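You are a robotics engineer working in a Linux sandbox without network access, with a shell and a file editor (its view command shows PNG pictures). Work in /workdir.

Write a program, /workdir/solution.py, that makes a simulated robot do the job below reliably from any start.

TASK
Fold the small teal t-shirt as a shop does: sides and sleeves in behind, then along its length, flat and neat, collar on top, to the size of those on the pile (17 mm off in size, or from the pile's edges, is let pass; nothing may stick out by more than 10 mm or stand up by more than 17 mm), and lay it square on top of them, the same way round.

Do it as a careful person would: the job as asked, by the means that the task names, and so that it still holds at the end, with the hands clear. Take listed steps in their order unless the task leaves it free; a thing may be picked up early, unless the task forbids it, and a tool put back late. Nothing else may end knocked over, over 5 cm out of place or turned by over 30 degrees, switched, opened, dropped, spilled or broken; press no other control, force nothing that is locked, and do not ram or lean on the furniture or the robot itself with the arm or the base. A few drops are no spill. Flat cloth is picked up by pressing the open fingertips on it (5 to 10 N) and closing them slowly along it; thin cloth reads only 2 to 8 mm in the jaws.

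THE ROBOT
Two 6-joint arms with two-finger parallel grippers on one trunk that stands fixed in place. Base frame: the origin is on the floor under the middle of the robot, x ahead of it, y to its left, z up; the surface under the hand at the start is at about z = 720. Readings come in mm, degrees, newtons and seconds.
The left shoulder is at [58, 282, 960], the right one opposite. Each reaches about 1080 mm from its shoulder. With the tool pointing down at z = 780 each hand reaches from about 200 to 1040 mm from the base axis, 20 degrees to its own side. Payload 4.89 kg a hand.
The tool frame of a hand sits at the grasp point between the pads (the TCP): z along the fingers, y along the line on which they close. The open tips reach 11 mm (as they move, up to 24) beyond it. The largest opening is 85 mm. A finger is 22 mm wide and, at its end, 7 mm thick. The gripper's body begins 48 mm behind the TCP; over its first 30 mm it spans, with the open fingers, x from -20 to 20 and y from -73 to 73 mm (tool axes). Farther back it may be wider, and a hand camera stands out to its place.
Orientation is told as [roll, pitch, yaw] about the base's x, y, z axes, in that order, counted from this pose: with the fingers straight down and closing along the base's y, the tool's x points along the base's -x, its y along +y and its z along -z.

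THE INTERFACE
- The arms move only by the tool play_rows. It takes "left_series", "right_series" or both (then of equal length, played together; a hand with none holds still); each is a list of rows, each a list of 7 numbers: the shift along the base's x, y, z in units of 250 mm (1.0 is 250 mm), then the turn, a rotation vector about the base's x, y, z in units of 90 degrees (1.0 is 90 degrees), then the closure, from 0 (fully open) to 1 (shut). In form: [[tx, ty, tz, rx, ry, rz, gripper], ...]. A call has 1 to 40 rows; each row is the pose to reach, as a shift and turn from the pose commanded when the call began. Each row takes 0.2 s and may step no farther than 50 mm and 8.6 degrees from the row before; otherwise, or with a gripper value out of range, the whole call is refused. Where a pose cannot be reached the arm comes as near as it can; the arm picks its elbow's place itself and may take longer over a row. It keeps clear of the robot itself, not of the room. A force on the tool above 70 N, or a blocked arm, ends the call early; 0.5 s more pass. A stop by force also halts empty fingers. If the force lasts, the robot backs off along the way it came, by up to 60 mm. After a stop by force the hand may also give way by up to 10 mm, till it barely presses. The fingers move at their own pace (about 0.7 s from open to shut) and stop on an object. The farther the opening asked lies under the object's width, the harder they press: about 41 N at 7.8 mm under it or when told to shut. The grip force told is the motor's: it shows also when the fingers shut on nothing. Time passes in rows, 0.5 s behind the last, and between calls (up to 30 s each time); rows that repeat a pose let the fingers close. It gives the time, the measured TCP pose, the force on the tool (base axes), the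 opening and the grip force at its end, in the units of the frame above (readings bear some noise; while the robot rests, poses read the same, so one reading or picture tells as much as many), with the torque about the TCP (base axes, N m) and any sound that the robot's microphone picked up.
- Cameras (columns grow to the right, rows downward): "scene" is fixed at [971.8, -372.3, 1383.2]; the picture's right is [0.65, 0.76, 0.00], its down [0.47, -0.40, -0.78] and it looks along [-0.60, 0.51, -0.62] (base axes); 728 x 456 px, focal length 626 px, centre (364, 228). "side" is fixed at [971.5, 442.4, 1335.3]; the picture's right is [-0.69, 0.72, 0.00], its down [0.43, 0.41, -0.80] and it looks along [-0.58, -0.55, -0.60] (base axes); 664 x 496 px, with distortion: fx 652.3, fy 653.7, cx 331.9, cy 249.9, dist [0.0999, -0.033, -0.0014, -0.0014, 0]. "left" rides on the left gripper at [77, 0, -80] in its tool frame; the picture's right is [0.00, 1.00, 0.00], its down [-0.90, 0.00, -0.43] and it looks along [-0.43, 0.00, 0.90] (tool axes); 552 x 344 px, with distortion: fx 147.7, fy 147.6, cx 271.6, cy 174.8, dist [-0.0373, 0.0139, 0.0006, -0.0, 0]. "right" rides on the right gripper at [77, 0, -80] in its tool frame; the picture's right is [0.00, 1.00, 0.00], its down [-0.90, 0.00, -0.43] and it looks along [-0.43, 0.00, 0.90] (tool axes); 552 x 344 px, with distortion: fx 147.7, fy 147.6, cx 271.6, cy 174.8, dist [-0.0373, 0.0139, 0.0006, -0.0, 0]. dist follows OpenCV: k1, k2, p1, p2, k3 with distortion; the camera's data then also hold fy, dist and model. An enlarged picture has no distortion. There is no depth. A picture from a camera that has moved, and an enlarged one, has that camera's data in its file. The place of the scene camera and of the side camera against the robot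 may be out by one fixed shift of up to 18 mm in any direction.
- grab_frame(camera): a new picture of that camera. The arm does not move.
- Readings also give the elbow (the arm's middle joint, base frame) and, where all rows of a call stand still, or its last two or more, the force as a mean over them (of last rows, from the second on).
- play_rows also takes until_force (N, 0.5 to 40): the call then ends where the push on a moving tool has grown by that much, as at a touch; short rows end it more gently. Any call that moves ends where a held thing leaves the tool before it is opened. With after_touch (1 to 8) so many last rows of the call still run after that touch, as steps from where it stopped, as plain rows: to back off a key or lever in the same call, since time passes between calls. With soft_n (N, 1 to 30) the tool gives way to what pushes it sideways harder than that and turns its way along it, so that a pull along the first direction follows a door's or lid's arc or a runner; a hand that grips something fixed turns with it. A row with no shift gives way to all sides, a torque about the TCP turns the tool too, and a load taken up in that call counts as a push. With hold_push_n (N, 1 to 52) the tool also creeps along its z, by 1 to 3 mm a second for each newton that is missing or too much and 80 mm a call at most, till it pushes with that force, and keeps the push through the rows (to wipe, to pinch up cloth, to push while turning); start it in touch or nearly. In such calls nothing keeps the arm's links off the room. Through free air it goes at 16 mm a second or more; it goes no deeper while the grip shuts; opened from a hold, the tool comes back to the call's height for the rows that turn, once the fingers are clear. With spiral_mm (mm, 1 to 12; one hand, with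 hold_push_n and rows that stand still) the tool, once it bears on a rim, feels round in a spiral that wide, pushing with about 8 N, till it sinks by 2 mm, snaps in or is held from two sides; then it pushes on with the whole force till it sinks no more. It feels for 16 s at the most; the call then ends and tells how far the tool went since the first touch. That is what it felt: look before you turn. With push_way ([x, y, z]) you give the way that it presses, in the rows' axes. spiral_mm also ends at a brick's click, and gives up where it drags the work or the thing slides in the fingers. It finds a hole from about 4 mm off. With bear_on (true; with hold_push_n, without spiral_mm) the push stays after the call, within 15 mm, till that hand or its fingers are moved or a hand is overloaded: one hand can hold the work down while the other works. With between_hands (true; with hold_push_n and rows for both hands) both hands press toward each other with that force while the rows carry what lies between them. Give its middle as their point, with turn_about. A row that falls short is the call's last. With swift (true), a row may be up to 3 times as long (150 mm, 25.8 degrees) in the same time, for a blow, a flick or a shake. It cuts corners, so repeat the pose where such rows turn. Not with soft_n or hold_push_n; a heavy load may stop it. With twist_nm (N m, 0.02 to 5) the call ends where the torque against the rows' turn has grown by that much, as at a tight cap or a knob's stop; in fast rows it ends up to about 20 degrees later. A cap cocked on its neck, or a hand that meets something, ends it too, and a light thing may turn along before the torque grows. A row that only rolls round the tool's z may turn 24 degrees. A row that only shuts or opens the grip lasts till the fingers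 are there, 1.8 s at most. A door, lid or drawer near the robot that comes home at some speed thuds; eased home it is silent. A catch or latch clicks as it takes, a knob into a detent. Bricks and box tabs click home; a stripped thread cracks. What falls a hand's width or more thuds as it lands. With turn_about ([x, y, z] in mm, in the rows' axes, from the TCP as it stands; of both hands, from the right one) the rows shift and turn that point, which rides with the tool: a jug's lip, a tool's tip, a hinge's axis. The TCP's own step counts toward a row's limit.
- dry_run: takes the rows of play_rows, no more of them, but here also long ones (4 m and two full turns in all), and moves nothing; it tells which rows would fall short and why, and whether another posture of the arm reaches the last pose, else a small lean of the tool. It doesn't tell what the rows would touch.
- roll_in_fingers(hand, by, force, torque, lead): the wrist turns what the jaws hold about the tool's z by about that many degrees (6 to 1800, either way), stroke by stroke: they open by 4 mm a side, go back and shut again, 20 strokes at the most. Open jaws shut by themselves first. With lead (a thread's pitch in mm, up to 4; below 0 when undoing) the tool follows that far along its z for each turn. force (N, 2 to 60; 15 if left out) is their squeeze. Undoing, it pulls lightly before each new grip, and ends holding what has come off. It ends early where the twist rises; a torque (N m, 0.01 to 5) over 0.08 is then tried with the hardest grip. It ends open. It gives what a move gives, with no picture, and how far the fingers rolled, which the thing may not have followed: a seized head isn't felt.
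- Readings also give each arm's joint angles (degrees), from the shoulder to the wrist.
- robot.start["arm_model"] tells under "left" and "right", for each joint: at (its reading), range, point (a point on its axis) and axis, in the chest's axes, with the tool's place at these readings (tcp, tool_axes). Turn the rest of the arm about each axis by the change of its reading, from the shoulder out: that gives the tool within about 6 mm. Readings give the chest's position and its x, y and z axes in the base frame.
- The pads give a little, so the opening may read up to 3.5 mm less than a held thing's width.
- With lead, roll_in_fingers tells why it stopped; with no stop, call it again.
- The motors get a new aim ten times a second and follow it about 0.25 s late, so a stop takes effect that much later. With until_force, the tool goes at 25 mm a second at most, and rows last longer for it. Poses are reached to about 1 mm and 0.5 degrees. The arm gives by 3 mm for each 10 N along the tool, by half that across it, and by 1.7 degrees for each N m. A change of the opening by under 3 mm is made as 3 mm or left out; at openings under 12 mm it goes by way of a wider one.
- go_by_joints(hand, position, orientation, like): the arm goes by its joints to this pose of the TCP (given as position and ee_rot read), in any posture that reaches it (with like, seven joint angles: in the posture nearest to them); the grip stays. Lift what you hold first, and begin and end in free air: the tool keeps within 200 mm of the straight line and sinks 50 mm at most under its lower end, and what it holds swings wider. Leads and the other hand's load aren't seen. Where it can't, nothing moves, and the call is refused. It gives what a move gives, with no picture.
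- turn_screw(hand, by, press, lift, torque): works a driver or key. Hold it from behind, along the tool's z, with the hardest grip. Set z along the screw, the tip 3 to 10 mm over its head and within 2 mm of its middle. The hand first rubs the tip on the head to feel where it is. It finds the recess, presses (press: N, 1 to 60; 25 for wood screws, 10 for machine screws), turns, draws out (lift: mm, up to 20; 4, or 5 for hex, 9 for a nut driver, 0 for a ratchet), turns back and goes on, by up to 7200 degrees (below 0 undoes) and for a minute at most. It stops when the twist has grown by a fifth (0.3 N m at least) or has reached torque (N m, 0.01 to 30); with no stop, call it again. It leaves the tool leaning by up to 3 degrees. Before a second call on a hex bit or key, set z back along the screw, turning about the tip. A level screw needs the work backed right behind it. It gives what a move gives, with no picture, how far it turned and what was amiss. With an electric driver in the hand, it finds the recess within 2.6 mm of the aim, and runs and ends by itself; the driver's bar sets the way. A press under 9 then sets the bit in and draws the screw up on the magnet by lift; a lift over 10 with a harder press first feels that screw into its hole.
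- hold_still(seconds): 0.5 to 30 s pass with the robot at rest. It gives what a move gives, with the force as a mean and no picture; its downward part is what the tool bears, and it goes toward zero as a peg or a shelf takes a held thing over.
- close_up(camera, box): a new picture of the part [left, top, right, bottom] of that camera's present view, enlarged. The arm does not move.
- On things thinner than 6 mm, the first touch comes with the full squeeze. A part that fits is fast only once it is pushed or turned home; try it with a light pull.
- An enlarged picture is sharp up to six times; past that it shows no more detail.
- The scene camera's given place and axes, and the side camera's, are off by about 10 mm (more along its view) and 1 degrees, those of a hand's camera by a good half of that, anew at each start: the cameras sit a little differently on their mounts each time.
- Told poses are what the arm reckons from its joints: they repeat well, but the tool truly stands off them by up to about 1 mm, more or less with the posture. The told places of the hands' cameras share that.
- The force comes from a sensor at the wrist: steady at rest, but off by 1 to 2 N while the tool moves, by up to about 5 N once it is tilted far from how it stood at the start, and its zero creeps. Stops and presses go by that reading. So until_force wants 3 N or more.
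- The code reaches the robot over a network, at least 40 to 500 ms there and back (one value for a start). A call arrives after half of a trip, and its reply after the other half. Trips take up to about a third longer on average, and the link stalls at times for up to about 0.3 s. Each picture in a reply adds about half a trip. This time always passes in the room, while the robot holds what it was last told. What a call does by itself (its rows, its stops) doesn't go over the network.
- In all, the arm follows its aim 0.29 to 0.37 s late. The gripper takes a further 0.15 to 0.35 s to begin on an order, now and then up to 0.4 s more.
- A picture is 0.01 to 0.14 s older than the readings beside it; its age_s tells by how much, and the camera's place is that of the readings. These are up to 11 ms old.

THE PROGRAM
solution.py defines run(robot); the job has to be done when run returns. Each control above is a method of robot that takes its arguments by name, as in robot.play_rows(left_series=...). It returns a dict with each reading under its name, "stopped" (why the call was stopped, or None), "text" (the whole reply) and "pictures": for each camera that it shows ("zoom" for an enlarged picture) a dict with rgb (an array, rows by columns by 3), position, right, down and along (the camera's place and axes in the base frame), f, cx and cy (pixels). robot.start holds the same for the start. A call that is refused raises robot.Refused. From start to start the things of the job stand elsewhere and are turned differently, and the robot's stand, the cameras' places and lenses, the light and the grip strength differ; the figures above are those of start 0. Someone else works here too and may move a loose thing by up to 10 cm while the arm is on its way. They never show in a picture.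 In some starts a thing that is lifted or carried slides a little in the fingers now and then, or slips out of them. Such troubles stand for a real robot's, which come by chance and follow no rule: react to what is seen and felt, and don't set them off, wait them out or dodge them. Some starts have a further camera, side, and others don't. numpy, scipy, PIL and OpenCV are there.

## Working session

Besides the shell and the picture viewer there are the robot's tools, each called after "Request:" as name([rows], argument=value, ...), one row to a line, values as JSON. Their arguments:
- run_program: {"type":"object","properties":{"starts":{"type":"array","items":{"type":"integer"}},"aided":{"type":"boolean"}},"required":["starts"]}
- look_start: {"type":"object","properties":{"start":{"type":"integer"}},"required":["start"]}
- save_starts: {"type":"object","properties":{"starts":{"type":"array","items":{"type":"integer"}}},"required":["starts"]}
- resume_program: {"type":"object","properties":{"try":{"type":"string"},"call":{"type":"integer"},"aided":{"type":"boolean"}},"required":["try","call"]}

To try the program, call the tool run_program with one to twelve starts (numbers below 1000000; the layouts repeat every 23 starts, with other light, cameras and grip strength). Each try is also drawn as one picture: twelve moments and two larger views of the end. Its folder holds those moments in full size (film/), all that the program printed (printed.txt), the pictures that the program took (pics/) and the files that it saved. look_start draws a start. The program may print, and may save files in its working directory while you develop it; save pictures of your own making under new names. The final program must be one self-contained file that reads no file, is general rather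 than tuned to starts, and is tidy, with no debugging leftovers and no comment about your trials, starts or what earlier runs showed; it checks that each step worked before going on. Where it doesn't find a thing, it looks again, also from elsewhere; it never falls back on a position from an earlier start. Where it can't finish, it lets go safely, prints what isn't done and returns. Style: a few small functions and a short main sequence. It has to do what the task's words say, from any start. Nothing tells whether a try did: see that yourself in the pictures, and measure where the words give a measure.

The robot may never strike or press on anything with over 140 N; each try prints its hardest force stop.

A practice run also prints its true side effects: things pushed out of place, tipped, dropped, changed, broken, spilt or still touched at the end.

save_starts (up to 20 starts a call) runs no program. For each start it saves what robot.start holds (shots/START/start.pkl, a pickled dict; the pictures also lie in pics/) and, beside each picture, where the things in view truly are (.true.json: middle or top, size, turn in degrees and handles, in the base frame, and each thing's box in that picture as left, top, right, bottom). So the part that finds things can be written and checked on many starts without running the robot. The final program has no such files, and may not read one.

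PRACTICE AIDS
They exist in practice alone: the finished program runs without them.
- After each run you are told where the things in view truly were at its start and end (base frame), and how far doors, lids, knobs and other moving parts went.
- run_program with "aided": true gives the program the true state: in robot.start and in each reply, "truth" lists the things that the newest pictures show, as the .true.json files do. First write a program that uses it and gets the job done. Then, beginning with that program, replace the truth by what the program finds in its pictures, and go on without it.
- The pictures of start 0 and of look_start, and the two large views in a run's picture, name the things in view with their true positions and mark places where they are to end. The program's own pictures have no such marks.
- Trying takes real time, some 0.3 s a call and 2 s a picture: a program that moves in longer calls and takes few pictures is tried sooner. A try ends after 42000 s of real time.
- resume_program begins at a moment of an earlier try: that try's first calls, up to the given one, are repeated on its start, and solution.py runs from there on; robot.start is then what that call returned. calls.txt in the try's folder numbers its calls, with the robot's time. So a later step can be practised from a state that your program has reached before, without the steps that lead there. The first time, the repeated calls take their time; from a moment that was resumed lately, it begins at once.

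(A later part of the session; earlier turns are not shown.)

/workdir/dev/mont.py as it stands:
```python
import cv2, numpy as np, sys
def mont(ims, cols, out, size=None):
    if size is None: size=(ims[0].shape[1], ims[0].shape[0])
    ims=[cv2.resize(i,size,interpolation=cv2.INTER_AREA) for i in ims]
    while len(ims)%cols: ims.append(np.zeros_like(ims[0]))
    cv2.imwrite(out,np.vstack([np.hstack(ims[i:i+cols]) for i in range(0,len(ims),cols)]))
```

View /workdir/dev/v.png

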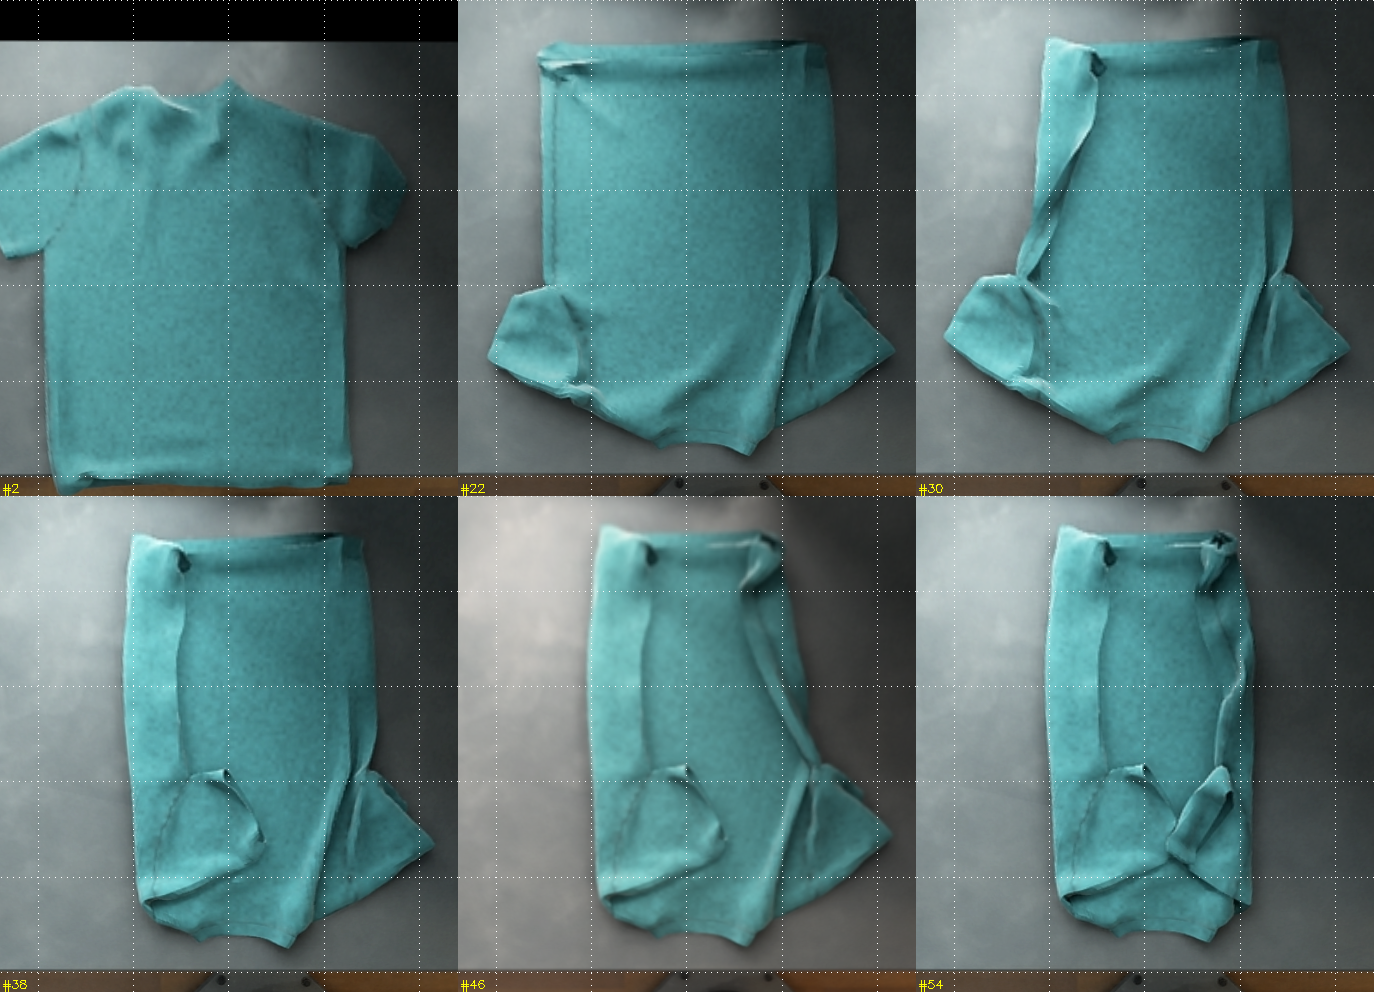

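```bash
cd /workdir/runs; for s in 1 5 7 2; do echo s$s; grep -A1 -E 'turn_by_hem>lay_out>(hang_and_lay l|let_go|drag)' 014_start$s/log.txt | grep -v '^--' | tail -6 | sed 's/\[\[//;s/\]\]//;s/, / /g;s/turn_by_hem>lay_out>//'| cut -c1-180; done; for s in 0 1 2 3 4 5 6 7 11 13 15; do grep 'turn_by_hem>lay_out>hang_and_lay l.*stopped' 014_start$s/log.txt | cut -d' ' -f5-25; done
```

```text
s1
51 [4710s t=106.1] hang_and_lay l[0 153 450 -90 0 0] F[-0.6 -2.7 -0.1] w2.0 r[-1 -153 451 -90 0 0] F[-0.2 3.1 -0.3] w1.6 stopped in row 9 (left hand): the force on the tool changed
      T 1 167 451] [0 -173 458] [-16 -189 109] [-13 177 106 neck [-3 -14 41] open 0.14 top 1183.0
54 [4848s t=111.5] hang_and_lay l[440 149 8 -90 -15 0] F[-2.0 -3.0 1.8] w2.0 r[441 -149 8 -90 -15 0] F[0.4 1.7 1.3] w1.6  
      T 440 164 9] [443 -168 15] [114 -233 14] [98 188 12 neck [30 -12 2] open 0.92 top 755.0
55 [4897s t=114.5] let_go l[469 150 78 -90 -15 0] F[-1.6 -1.7 1.1] w43.9 r[470 -150 77 -90 -11 2] F[1.1 0.1 0.0] w44.5  
      T 475 150 4] [500 -173 9] [169 -265 14] [130 167 12 neck [71 -46 2] open 0.93 top 752.0
s5
51 [4812s t=120.2] hang_and_lay l[0 156 450 -90 0 0] F[-0.1 -2.1 -0.4] w1.6 r[2 -156 450 -90 0 0] F[0.1 2.3 0.1] w1.6 stopped in row 10 (left hand): the force on the tool changed 
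      T 0 173 454] [8 -172 453] [48 -160 95] [2 158 94 neck [-11 -18 34] open 0.12 top 1180.0
54 [4969s t=126.8] hang_and_lay l[440 152 8 -90 -15 0] F[-0.4 -1.4 -0.3] w1.6 r[440 -153 8 -90 -1 7] F[-0.7 1.9 0.0] w1.6  
      T 441 168 12] [447 -169 11] [77 -161 3] [105 219 17 neck [27 -12 2] open 0.93 top 740.0
55 [5061s t=130.5] let_go l[469 153 78 -90 -14 0] F[0.5 -0.4 -0.7] w44.4 r[469 -152 78 -90 5 11] F[-1.2 0.7 -1.2] w44.4  
      T 494 139 8] [498 -166 87] [135 -199 3] [150 181 17 neck [80 -54 2] open 0.92 top 813.0
s7
51 [4845s t=109.9] hang_and_lay l[0 148 450 -90 0 0] F[-0.1 -2.2 -0.4] w1.9 r[0 -148 449 -90 0 0] F[0.0 3.0 -0.2] w1.6 stopped in row 8 (right hand): the force on the tool changed 
      T 0 162 450] [10 -159 455] [19 -179 91] [9 187 97 neck [-10 -12 35] open 0.12 top 1180.0
54 [5001s t=116.0] hang_and_lay l[440 144 8 -90 1 -2] F[-0.7 -1.7 0.4] w1.9 r[440 -144 9 -90 15 13] F[1.3 2.0 -1.2] w1.6  
      T 440 159 7] [450 -155 15] [82 -179 4] [93 182 8 neck [29 -12 2] open 0.87 top 758.0
55 [5059s t=118.5] let_go l[470 145 78 -90 9 -4] F[-0.5 -0.2 0.3] w44.2 r[470 -144 78 -90 22 16] F[1.8 1.1 -2.1] w44.2  
      T 484 139 3] [497 -158 93] [140 -218 4] [144 161 12 neck [81 -55 2] open 0.88 top 817.0
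s2
55 [4640s t=111.4] hang_and_lay l[1 144 450 -90 0 0] F[0.3 -2.6 0.0] w2.5 r[1 -145 450 -90 0 0] F[-0.2 2.6 0.3] w2.1 stopped in row 7 (left hand): the force on the tool changed  
      T 2 150 447] [2 -161 455] [62 -145 94] [67 128 108 neck [-25 -5 34] open 0.14 top 1184.0
58 [4783s t=116.7] hang_and_lay l[440 140 8 -90 -15 0] F[-0.5 -2.2 0.5] w2.5 r[440 -140 9 -90 -12 1] F[0.1 1.8 0.3] w2.1  
      T 440 147 5] [442 -156 14] [77 -129 2] [106 215 4 neck [28 9 3] open 0.87 top 744.0
59 [4834s t=120.2] let_go l[469 141 78 -90 -15 0] F[0.4 -0.4 -0.4] w44.1 r[469 -140 78 -90 -6 5] F[-0.3 0.2 0.5] w44.1  
      T 444 154 15] [453 -131 5] [82 -130 2] [106 215 4 neck [29 8 3] open 0.87 top 744.0
l[1 153 450 -90 0 0] F[-0.3 -2.5 -0.3] w1.9 r[1 -154 450 -90 0 0] F[0.0 2.0 -0.5] w1.6 stopped
l[0 153 450 -90 0 0] F[-0.6 -2.7 -0.1] w2.0 r[-1 -153 451 -90 0 0] F[-0.2 3.1 -0.3] w1.6 stopped
l[1 144 450 -90 0 0] F[0.3 -2.6 0.0] w2.5 r[1 -145 450 -90 0 0] F[-0.2 2.6 0.3] w2.1 stopped
l[1 143 449 -90 0 0] F[0.2 -2.1 0.0] w2.7 r[0 -144 451 -90 0 0] F[0.8 3.2 -0.6] w1.7 stopped
l[1 153 450 -90 0 0] F[-0.8 -2.5 0.6] w2.0 r[1 -154 449 -90 0 0] F[0.1 1.8 -0.8] w1.7 stopped
l[0 156 450 -90 0 0] F[-0.1 -2.1 -0.4] w1.6 r[2 -156 450 -90 0 0] F[0.1 2.3 0.1] w1.6 stopped
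l[1 142 451 -90 0 0] F[-0.4 -2.3 1.1] w1.9 r[1 -142 449 -90 0 0] F[-0.5 1.9 -0.2] w1.9 stopped
l[0 148 450 -90 0 0] F[-0.1 -2.2 -0.4] w1.9 r[0 -148 449 -90 0 0] F[0.0 3.0 -0.2] w1.6 stopped
l[1 157 451 90 0 0] F[0.3 -3.1 -0.2] w1.7 r[0 -157 450 90 0 0] F[-0.4 1.4 -0.3] w2.9 stopped
l[1 148 451 -90 0 0] F[-0.2 -1.1 -0.2] w2.1 r[2 -150 451 -90 0 0] F[0.0 1.3 0.3] w1.8 stopped
l[2 149 450 -90 0 0] F[0.4 -2.9 -0.4] w1.9 r[0 -149 451 -90 0 0] F[0.4 1.7 0.9] w1.9 stopped
```

```bash
cd /workdir/dev; python3 - <<'E'
import glob,cv2
from mont import mont
ims=[]
for s in (0,1,2,4,5,7):
    f=sorted(glob.glob(f'../runs/014_start{s}/pics/*_side.png')+glob.glob(f'../runs/014_start{s}/pics/*_scene.png'))
    f=[x for x in f if '/000_' not in x]; ims.append(cv2.imread(f[-1])); 
mont(ims,3,'v.png',(480,340))
E
```

```text
(no output)
```

View /workdir/dev/v.png

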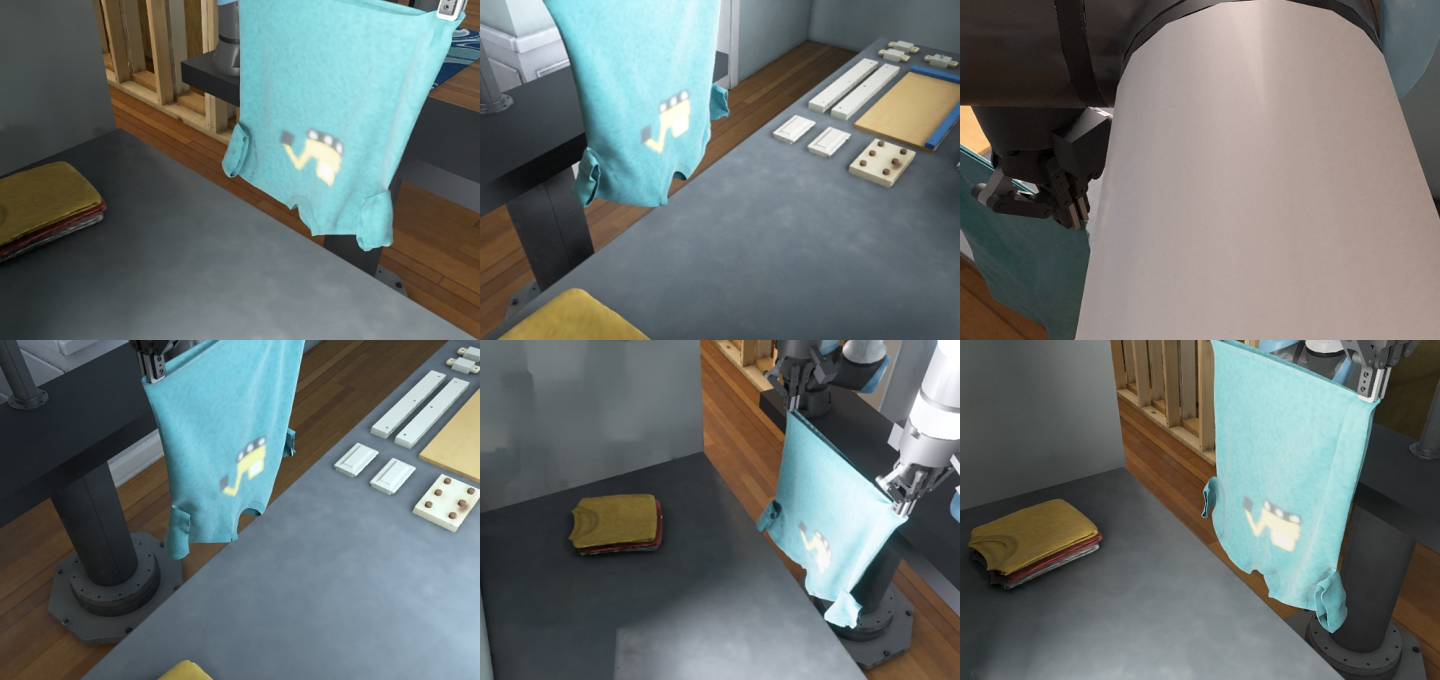

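```bash
cd /workdir/dev; ls -la; wc -l *.py
```

```text
total 33872
drwxr-xr-x 2 agent agent     4096 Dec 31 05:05 .
drwxr-xr-x 8 agent agent     4096 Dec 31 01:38 ..
-rw-r--r-- 1 agent agent      638 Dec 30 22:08 arm.py
-rw-r--r-- 1 agent agent     2837 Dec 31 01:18 cal.py
-rw-r--r-- 1 agent agent     2030 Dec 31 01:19 cal2.py
-rw-r--r-- 1 agent agent 13079766 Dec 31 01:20 col.pkl
-rw-r--r-- 1 agent agent     2163 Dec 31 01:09 col.py
-rw-r--r-- 1 agent agent     2622 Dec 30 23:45 e1.py
-rw-r--r-- 1 agent agent     5150 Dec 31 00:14 e2.py
-rw-r--r-- 1 agent agent     4222 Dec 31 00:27 e3.py
-rw-r--r-- 1 agent agent     1184 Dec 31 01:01 e4.py
-rw-r--r-- 1 agent agent      548 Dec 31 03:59 exp.py
-rw-r--r-- 1 agent agent      971 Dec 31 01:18 lay.py
-rwxr-xr-x 1 agent agent      195 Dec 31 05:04 lg.sh
-rw-r--r-- 1 agent agent     3796 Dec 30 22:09 lib0.py
-rw-r--r-- 1 agent agent     4098 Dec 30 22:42 lib1.py
-rw-r--r-- 1 agent agent     5387 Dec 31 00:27 lib2.py
-rw-r--r-- 1 agent agent     1608 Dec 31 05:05 lk.py
-rw-r--r-- 1 agent agent  3195234 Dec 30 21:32 m_left0.png
-rw-r--r-- 1 agent agent  2941503 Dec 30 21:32 m_left1.png
-rw-r--r-- 1 agent agent  2797234 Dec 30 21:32 m_right0.png
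-rw-r--r-- 1 agent agent  2711516 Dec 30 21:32 m_right1.png
-rw-r--r-- 1 agent agent  3168071 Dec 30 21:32 m_scene0.png
-rw-r--r-- 1 agent agent  2921271 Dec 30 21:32 m_scene1.png
-rw-r--r-- 1 agent agent      619 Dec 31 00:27 mk.py
-rwxr-xr-x 1 agent agent      579 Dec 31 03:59 mk.sh
-rw-r--r-- 1 agent agent     3220 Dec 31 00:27 mock.py
-rw-r--r-- 1 agent agent     7285 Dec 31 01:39 mock2.py
-rw-r--r-- 1 agent agent      348 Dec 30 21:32 mont.py
-rw-r--r-- 1 agent agent      557 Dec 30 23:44 ov.py
-rw-r--r-- 1 agent agent    18592 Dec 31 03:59 p_act.py
-rw-r--r-- 1 agent agent    18575 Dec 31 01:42 p_base.py
-rw-r--r-- 1 agent agent      336 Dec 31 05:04 sh.py
-rw-r--r-- 1 agent agent      622 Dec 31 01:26 t1.py
-rw-r--r-- 1 agent agent      883 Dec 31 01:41 t2.py
-rw-r--r-- 1 agent agent      596 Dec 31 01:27 t3.py
-rw-r--r-- 1 agent agent     4338 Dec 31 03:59 tail.py
-rw-r--r-- 1 agent agent  1199415 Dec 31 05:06 v.png
-rw-r--r-- 1 agent agent  2463373 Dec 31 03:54 v2.png
-rw-r--r-- 1 agent agent     1410 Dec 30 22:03 vis.py
-rw-r--r-- 1 agent agent      211 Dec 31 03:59 x0.py
   13 arm.py
   49 cal.py
   32 cal2.py
   31 col.py
   48 e1.py
   81 e2.py
   72 e3.py
   18 e4.py
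   14 exp.py
   13 lay.py
   67 lib0.py
   76 lib1.py
   95 lib2.py
   27 lk.py
    9 mk.py
   47 mock.py
  104 mock2.py
    6 mont.py
   12 ov.py
  346 p_act.py
  382 p_base.py
    5 sh.py
   14 t1.py
   10 t2.py
   10 t3.py
  132 tail.py
   26 vis.py
    4 x0.py
 1743 total
```

```bash
cd /workdir/dev; cat p_base.py
```

```text
"""Folds the teal t-shirt as a shop does and lays it on the pile.

All places are in a table frame: x runs from the table's front edge inward, y to the left
along that edge from the middle of the free lane, z up from the table top (mm, degrees).
A hand pose is [x, y, z of the shut fingertips, yaw, lean toward x, lean toward y, jaw gap].
"""
from collections import namedtuple
from itertools import combinations

import cv2
import numpy as np
from scipy.optimize import least_squares
from scipy.spatial.transform import Rotation

HANDS = ('left', 'right')
SIDE = {'left': 1, 'right': -1}
OTHER = {'left': 'right', 'right': 'left'}
TABLE_Z = 720.0
FINGER = 24.0                       # shut fingertips beyond the TCP
OPEN = 85.0
SPAN = 490.0                        # the shirt from sleeve to sleeve
AHEAD, LEFT = np.array([1.0, 0.0]), np.array([0.0, 1.0])

Box = namedtuple('Box', 'centre axis length width')
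# A point of the cloth's edge, the way out of the cloth there, a yaw to stay near, and the fingers' lean.
Grip = namedtuple('Grip', 'edge outward yaw lean', defaults=[(0, 0)])


class Failed(Exception):
    """A step did not work and cannot be made good."""


# ---------------------------------------------------------------- geometry

def unit(v):
    return np.asarray(v, float) / max(np.linalg.norm(v), 1e-9)


def perp(v):
    return np.array([-v[1], v[0]])


def heading(v):
    return np.degrees(np.arctan2(v[1], v[0]))


def toward(angle):
    return np.array([np.cos(np.radians(angle)), np.sin(np.radians(angle))])


def extreme(points, way):
    return points[np.argmax(points @ way)]


def pose(xy, z, yaw=0.0, lean=(0, 0), gap=0.0):
    return np.array([xy[0], xy[1], z, yaw, lean[0], lean[1], gap], float)


def jaw_yaw(axis, near):
    """The yaw nearest to `near` at which the jaws close along `axis`."""
    return (heading(axis) - near) % 180 - 90 + near


def tool_pose(poses):
    """TCP positions and turns of hand poses."""
    turn = (Rotation.from_rotvec(poses[:, [5, 4, 4]] * [1, -1, 0], degrees=True)
            * Rotation.from_rotvec(poses[:, [3, 3, 3]] * [0, 0, 1], degrees=True))
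    axes = turn.as_matrix()
    tcp = poses[:, :3] + FINGER * axes[:, :, 2]
    tcp[:, 2] += 9 * np.abs(axes[:, 2, 0])
    return tcp, turn


# ---------------------------------------------------------------- arms

class Arms:
    """Moves both hands and takes their pictures, in the table frame."""

    def __init__(self, robot):
        self.robot, self.reading = robot, robot.start
        self.mount = {hand: np.zeros(6) for hand in HANDS}
        self.at = {hand: pose((0, 0), 0, gap=OPEN) for hand in HANDS}
        self.origin, self.turn = np.array([0, 0, TABLE_Z]), Rotation.identity()
        self.shift_frame((0, 0), 0)

    def shift_frame(self, origin, angle):
        self.origin = self.origin + self.turn.apply([*origin, 0])
        self.turn = self.turn * Rotation.from_euler('z', angle, degrees=True)
        self.base = {hand: self.local([60, 420 * SIDE[hand], 960]) for hand in HANDS}
        for hand in HANDS:
            self.resync(hand)

    def local(self, point):
        return self.turn.inv().apply(np.asarray(point) - self.origin)

    def resync(self, hand):
        """Takes the hand's pose from the last reading."""
        turn = self.turn.inv() * Rotation.from_euler('xyz', self.reading[hand + '_ee_rot'], degrees=True)
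        axes = turn.as_matrix()
        lean = -unit(axes[:2, 2]) * np.degrees(np.arccos(min(1, axes[2, 2])))
        yaw = (Rotation.from_rotvec([-lean[1], lean[0], 0], degrees=True) * turn).as_rotvec(degrees=True)[2]
        tip = self.local(self.reading[hand + '_position']) - FINGER * axes[:, 2]
        self.at[hand] = pose(tip, tip[2] - 9 * abs(axes[2, 0]), yaw, lean, self.at[hand][6])

    def spare_reach(self, hand, poses):
        """How far the arm is from being stretched straight at these poses."""
        tcp, turn = tool_pose(np.atleast_2d(poses))
        back = turn.as_matrix()[:, :, 2]
        wrist = tcp + 242 * back - self.base[hand]
        offset = np.arcsin(np.minimum(1, 134 / np.hypot(wrist[:, 0], wrist[:, 1])))
        plane = np.arctan2(wrist[:, 1], wrist[:, 0]) + SIDE[hand] * offset
        link = np.cross(np.c_[-np.sin(plane), np.cos(plane), 0 * plane], back)
        end = wrist - 100 * link / np.linalg.norm(link, axis=1, keepdims=True)
        return 817 - np.hypot(end[:, 0] * np.cos(plane) + end[:, 1] * np.sin(plane), end[:, 2])

    def leaned(self, hand, poses, along=None, margin=10):
        """The poses, leaning away from the arm (only along `along`, if given) as far as reach demands."""
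        poses = np.array(poses, float, ndmin=2)
        out = poses[:, :2] - self.base[hand][:2]
        if along is not None:
            out = np.outer(out @ along, along)
        out /= np.linalg.norm(out, axis=1, keepdims=True) + 1e-9
        for _ in range(150):
            short = (self.spare_reach(hand, poses) < margin) & ((poses[:, 4:6] * out).sum(1) < 50)
            if not short.any():
                break
            poses[short, 4:6] += 0.5 * out[short]
        return poses

    def reaches(self, hand, target, lean=35):
        return np.linalg.norm(self.leaned(hand, target)[0, 4:6]) <= lean

    def plan(self, ways, step):
        """Rows through each hand's waypoints, within the limits of a step."""
        rows = {hand: [self.at[hand]] for hand in ways}
        ways = {hand: [self.at[hand], *way] for hand, way in ways.items()}
        legs = len(next(iter(ways.values()))) - 1
        for leg, limit in enumerate(np.broadcast_to(step, legs)):
            fine = {hand: self.leaned(hand, np.linspace(way[leg], way[leg + 1], 201)) for hand, way in ways.items()}
            cost = np.full(200, 1e-9)
            for poses in fine.values():
                tcp, turn = tool_pose(poses)
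                cost = np.max([cost, np.linalg.norm(np.diff(tcp, axis=0), axis=1) / limit,
                               np.degrees((turn[1:] * turn[:-1].inv()).magnitude()) / 7.6], axis=0)
            total = np.r_[0, np.cumsum(cost)]
            marks = np.linspace(0, total[-1], int(np.ceil(total[-1])) + 1)[1:]
            for hand, poses in fine.items():
                rows[hand] += list(np.stack([np.interp(marks, total, column) for column in poses.T], 1))
        return {hand: np.array(poses[1:]) for hand, poses in rows.items()}

    def series(self, rows):
        arguments = {}
        for hand, poses in rows.items():
            tcp, turn = tool_pose(np.vstack([self.at[hand], poses]))
            arguments[hand + '_series'] = np.c_[self.turn.apply(tcp[1:] - tcp[0]) / 250,
                                                self.turn.apply((turn[1:] * turn[0].inv()).as_rotvec(degrees=True)) / 90,
                                                np.clip(1 - poses[:, 6] / OPEN, 0, 1)].tolist()
        return arguments

    def can_move(self, ways):
        rows = {hand: poses[:40] for hand, poses in self.plan(ways, 48).items()}
        return 'short' not in self.robot.dry_run(**self.series(rows))['text']

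    def move(self, ways, step=48, **options):
        """Moves through the waypoints; False where the move was stopped or fell short."""
        rows = self.plan(ways, step)
        for first in range(0, len(next(iter(rows.values()))), 40):
            part = {hand: poses[first:first + 40] for hand, poses in rows.items()}
            self.reading = self.robot.play_rows(**self.series(part), **options)
            self.at.update({hand: poses[-1] for hand, poses in part.items()})
            if self.reading['stopped'] or 'short' in self.reading['text']:
                for hand in part:
                    self.resync(hand)
                return False
        return True

    def shifted(self, hand, xy=(0, 0), up=0, gap=None):
        target = self.at[hand] + pose(xy, up)
        target[6] = target[6] if gap is None else gap
        return target

    def raised(self, hand, z):
        return self.shifted(hand, up=max(0, z - self.at[hand][2]))

    def holds(self, hand):
        return self.reading[hand + '_grip_width'] > 0.4

    def push(self, hand):
        return self.reading[hand + '_force'][2]

    def picture(self, hand):
        """An enlarged picture of the part of a hand camera's view that the fingers leave free."""
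        lens = self.robot.start['pictures'][hand]
        box = np.array([-1.03, -1.1, 1.03, 0.19]) * lens['f'] + [lens['cx'], lens['cy']] * 2
        reply = self.robot.close_up(camera=hand, box=[int(max(0, side)) for side in box])
        return dict(reply['pictures']['zoom'], hand=hand)

    def camera(self, picture, mount=None):
        """Place and axes (as columns) of a picture's camera, corrected for how it sits on its mount."""
        mount = self.mount[picture['hand']] if mount is None else mount
        axes = self.turn.inv().as_matrix() @ np.c_[picture['right'], picture['down'], picture['along']]
        return (self.local(picture['position']) + axes @ mount[:3],
                axes @ Rotation.from_rotvec(mount[3:], degrees=True).as_matrix())


# ---------------------------------------------------------------- seeing

def top_view(arms, picture, z, centre=(250, 0), half=(480, 640), res=2.0):
    """The picture laid onto the plane at height z: colours (black where unseen) and each pixel's place."""
    grid = np.dstack(np.meshgrid(*[np.arange(c - h, c + h, res) for c, h in zip(centre, half)], indexing='ij'))
    place, axes = arms.camera(picture)
    ray = (np.dstack([grid, np.full(grid.shape[:2], z)]) - place) @ axes
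    flat = np.clip(ray[..., :2] / np.maximum(ray[..., 2:], 1), -2.3, 2.3)
    k1, k2 = picture.get('dist', (0, 0))[:2]
    r2 = (flat ** 2).sum(2, keepdims=True)
    pixel = flat * (1 + k1 * r2 + k2 * r2 ** 2) * picture['f'] + [picture['cx'] - 0.5, picture['cy'] - 0.5]
    rgb = cv2.remap(np.maximum(picture['rgb'], 1), pixel.astype(np.float32), None, cv2.INTER_LINEAR)
    return rgb.astype(np.float32), grid


def seen(rgb, margin=3):
    return cv2.erode((rgb.min(2) >= 1).astype(np.uint8), np.ones((2 * margin + 1,) * 2)) > 0


def channels(rgb):
    return cv2.GaussianBlur(rgb, (0, 0), 0.8).transpose(2, 0, 1)


def is_teal(rgb):
    red, green, blue = channels(rgb)
    return (red < 0.76 * green - 2) & (blue > 0.75 * green) & (blue < 1.38 * green)


def blobs(mask):
    """The filled patches of a mask, largest first."""
    mask = cv2.morphologyEx(mask.astype(np.uint8), cv2.MORPH_OPEN, np.ones((3, 3)))
    contours = cv2.findContours(mask, cv2.RETR_EXTERNAL, cv2.CHAIN_APPROX_SIMPLE)[0]
    return [cv2.drawContours(np.zeros_like(mask), [contour], 0, 1, -1) > 0
            for contour in sorted(contours, key=cv2.contourArea, reverse=True)[:6]]


def shirt_points(arms, picture, z=6, **window):
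    """The places, 2 mm apart, that the shirt covers; None where it is not in view."""
    rgb, grid = top_view(arms, picture, z, **window)
    patches = blobs(is_teal(rgb))
    return grid[patches[0]] if patches and patches[0].sum() > 400 else None


def profile(points, centre, axis, stations):
    """The right and left bound of the points at these stations along an axis."""
    along, across = (points - centre) @ axis, (points - centre) @ perp(axis)
    slices = [across[np.abs(along - station) <= max(3, np.abs(along - station).min())] for station in stations]
    return np.array([(part.min() - 1, part.max() + 1) for part in slices])


def fit_box(points, axis, band=(0.15, 0.75)):
    """The box whose sides follow those of the points within a band of their length."""
    centre = points.mean(0)
    for _ in range(3):
        along = (points - centre) @ axis
        ends = np.partition(along, (6, -7))[[6, -7]]
        stations = ends[0] + np.linspace(*band, 21) * (ends[1] - ends[0])
        bounds = profile(points, centre, axis, stations)
        middle = bounds.mean(1)
        slope = np.median([(middle[j] - middle[i]) / (stations[j] - stations[i])
                           for i, j in combinations(range(21), 2)])
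        offset = np.median(middle - slope * (stations - ends.mean()))
        centre, axis = centre + axis * ends.mean() + perp(axis) * offset, unit(axis + slope * perp(axis))
    return Box(centre, axis, ends[1] - ends[0] + 3, np.median(np.diff(bounds)))


def features(arms, picture):
    """Rays (in the camera's axes), descriptors and directions of a picture's distinct spots."""
    rgb, grid = top_view(arms, picture, 15, (130, 0), (520, 640), 1.6)
    grey = np.clip(np.log(rgb.mean(2) + 12) * 90 - 240, 0, 255).astype(np.uint8)
    spots, descriptors = cv2.SIFT_create(1000, contrastThreshold=0.01).detectAndCompute(grey, seen(rgb, 7).astype(np.uint8))
    places = grid[0, 0] + (np.array([spot.pt[::-1] for spot in spots]).reshape(-1, 2) - 0.25) * 1.6
    place, axes = arms.camera(picture)
    rays = (np.c_[places, np.full(len(places), 15)] - place) @ axes
    return rays / np.linalg.norm(rays, axis=1, keepdims=True), descriptors, np.radians([spot.angle for spot in spots])


def ray_misses(camera_a, camera_b, rays_a, rays_b):
    """By how many pixels pairs of rays fail to meet."""
    a, b, baseline = rays_a @ camera_a[1].T, rays_b @ camera_b[1].T, camera_b[0] - camera_a[0]
    return 250 * np.cross(a, b) @ baseline / np.sqrt((np.cross(baseline, a) ** 2 + np.cross(baseline, b) ** 2).sum(1))


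def calibrate(arms, pictures):
    """Finds how the hand cameras sit on their mounts, so that rays to the same spot meet."""
    found = [(index, features(arms, picture)) for index, picture in enumerate(pictures)]
    pairs = []
    for (i, a), (j, b) in combinations([entry for entry in found if len(entry[1][0]) > 10], 2):
        match = np.array([(best.queryIdx, best.trainIdx) for best, second in cv2.BFMatcher().knnMatch(a[1], b[1], k=2)
                          if best.distance < 0.8 * second.distance], int).reshape(-1, 2).T
        rays = a[0][match[0]], b[0][match[1]]
        good = ((np.abs(ray_misses(arms.camera(pictures[i]), arms.camera(pictures[j]), *rays)) < 9)
                & (np.cos(a[2][match[0]] - b[2][match[1]]) > 0.95))
        pairs.append((i, j, rays[0][good], rays[1][good]))

    def residuals(mounts, scale):
        cameras = [arms.camera(p, mounts.reshape(2, 6)[HANDS.index(p['hand'])]) for p in pictures]
        miss = np.concatenate([[]] + [ray_misses(cameras[i], cameras[j], a, b) for i, j, a, b in pairs])
        return np.r_[scale * np.sign(miss) * np.sqrt(np.log1p((miss / scale) ** 2)),
                     mounts / np.tile([13, 13, 25, 1.3, 1.3, 1.3], 2)]

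    mounts = np.zeros(12)
    for scale in (2, 0.4):
        mounts = least_squares(residuals, mounts, args=(scale,)).x
    arms.mount = dict(zip(HANDS, mounts.reshape(2, 6)))


def find_edge(arms, pictures, heap):
    """The table's front edge, as the straight border of the floor: its point before the heap and its normal's angle."""
    border = []
    for picture in pictures:
        rgb, grid = top_view(arms, picture, 0, heap, (600, 600), 3)
        red, green, blue = channels(rgb)
        floor = ((red > 1.15 * green) & (red > 1.45 * blue)).astype(np.uint8)
        floor = cv2.morphologyEx(floor, cv2.MORPH_OPEN, np.ones((3, 3))) > 0
        border.append(grid[floor & ~np.roll(floor, -1, 0) & seen(rgb)] + [1.5, 0] - heap)
    border = np.vstack(border)
    votes = {angle: np.convolve(np.histogram(border @ toward(angle), np.arange(-500, -100, 2))[0], [1, 2, 2, 2, 1], 'same')
             for angle in np.arange(-70, 70, 0.5)}
    angle = max(votes, key=lambda key: votes[key].max())
    if votes[angle].max() < 120:
        return None
    return heap + toward(angle) * (2 * votes[angle].argmax() - 499), angle


def pile_points(arms, picture, z):
    """The places and colours of the pile's top shirt: the nearest coloured patch of a shirt's size."""
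    rgb, grid = top_view(arms, picture, z)
    colour = cv2.GaussianBlur(rgb, (0, 0), 0.8)
    tint = colour / (colour.sum(2, keepdims=True) + 3)
    vivid = (np.ptp(colour, axis=2) > 0.45 * colour.max(2) + 3) & ~is_teal(rgb) & (grid[..., 0] > 15)
    patches = [patch for patch in blobs(vivid) if 6000 < patch.sum() < 22000]
    if not patches:
        return None
    patch = min(patches, key=lambda patch: abs(grid[patch][:, 1].mean()))
    top = blobs(patch & (np.linalg.norm(tint - np.median(tint[patch], 0), axis=2) < 0.085))[0]
    if not seen(rgb)[top].all():
        return None
    return grid[top], top, rgb


def pile_box(points, top, rgb):
    """The pile's box, its axis toward the end that shows the collar's seams."""
    corners = cv2.boxPoints(cv2.minAreaRect(points.astype(np.float32)))
    axis = unit(max(corners[1] - corners[0], corners[2] - corners[1], key=np.linalg.norm))
    shade = np.log(cv2.GaussianBlur(rgb.sum(2), (0, 0), 1) + 9)
    seams = np.abs(shade - cv2.GaussianBlur(shade, (0, 0), 3))[top]
    inner = (cv2.erode(top.astype(np.uint8), np.ones((13, 13))) > 0)[top]
    along, across = (points - points.mean(0)) @ axis, (points - points.mean(0)) @ perp(axis)
    score = [seams[inner & (way * along > 30) & (np.abs(across) < 55)].mean() for way in (1, -1)]
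    box = fit_box(points, axis if score[0] > score[1] else -axis)
    return box._replace(length=box.length + 5, width=box.width + 8)     # the rounded rim lies in shade


def find_pile(arms, pictures):
    """The pile's box and the height of its top, from where the rays to its middle meet."""
    views = [(picture, pile_points(arms, picture, 50)) for picture in pictures]
    views = [(picture, arms.camera(picture)[0], np.r_[found[0].mean(0), 50]) for picture, found in views if found]
    if len(views) < 2:
        return None
    across = [np.eye(3) - np.outer(unit(spot - place), unit(spot - place)) for _, place, spot in views]
    middle = np.linalg.solve(sum(across), sum(a @ view[1] for a, view in zip(across, views)))
    above = max(views, key=lambda view: unit(view[1] - middle)[2])[0]
    found = pile_points(arms, above, middle[2])
    return found and (pile_box(*found), middle[2] + 14)


def left_bound(arms, pictures, beyond):
    """Where, left of `beyond`, other things begin on the table; they show as sharp edges in several pictures."""
    cluttered = 0
    for picture in pictures:
        rgb, grid = top_view(arms, picture, 10, (250, 0), (225, 600))
        shade = np.log(cv2.GaussianBlur(rgb.sum(2), (0, 0), 1) + 30)
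        sharp = (np.hypot(*np.gradient(shade)) > 0.09) & seen(rgb, 5)
        cluttered = cluttered + cv2.dilate(sharp.astype(np.uint8), np.ones((5, 5)))
    taken = grid[0, :, 1][(cluttered >= 2).sum(0) > 20]
    return taken[taken > beyond].min(initial=600) + 6
```

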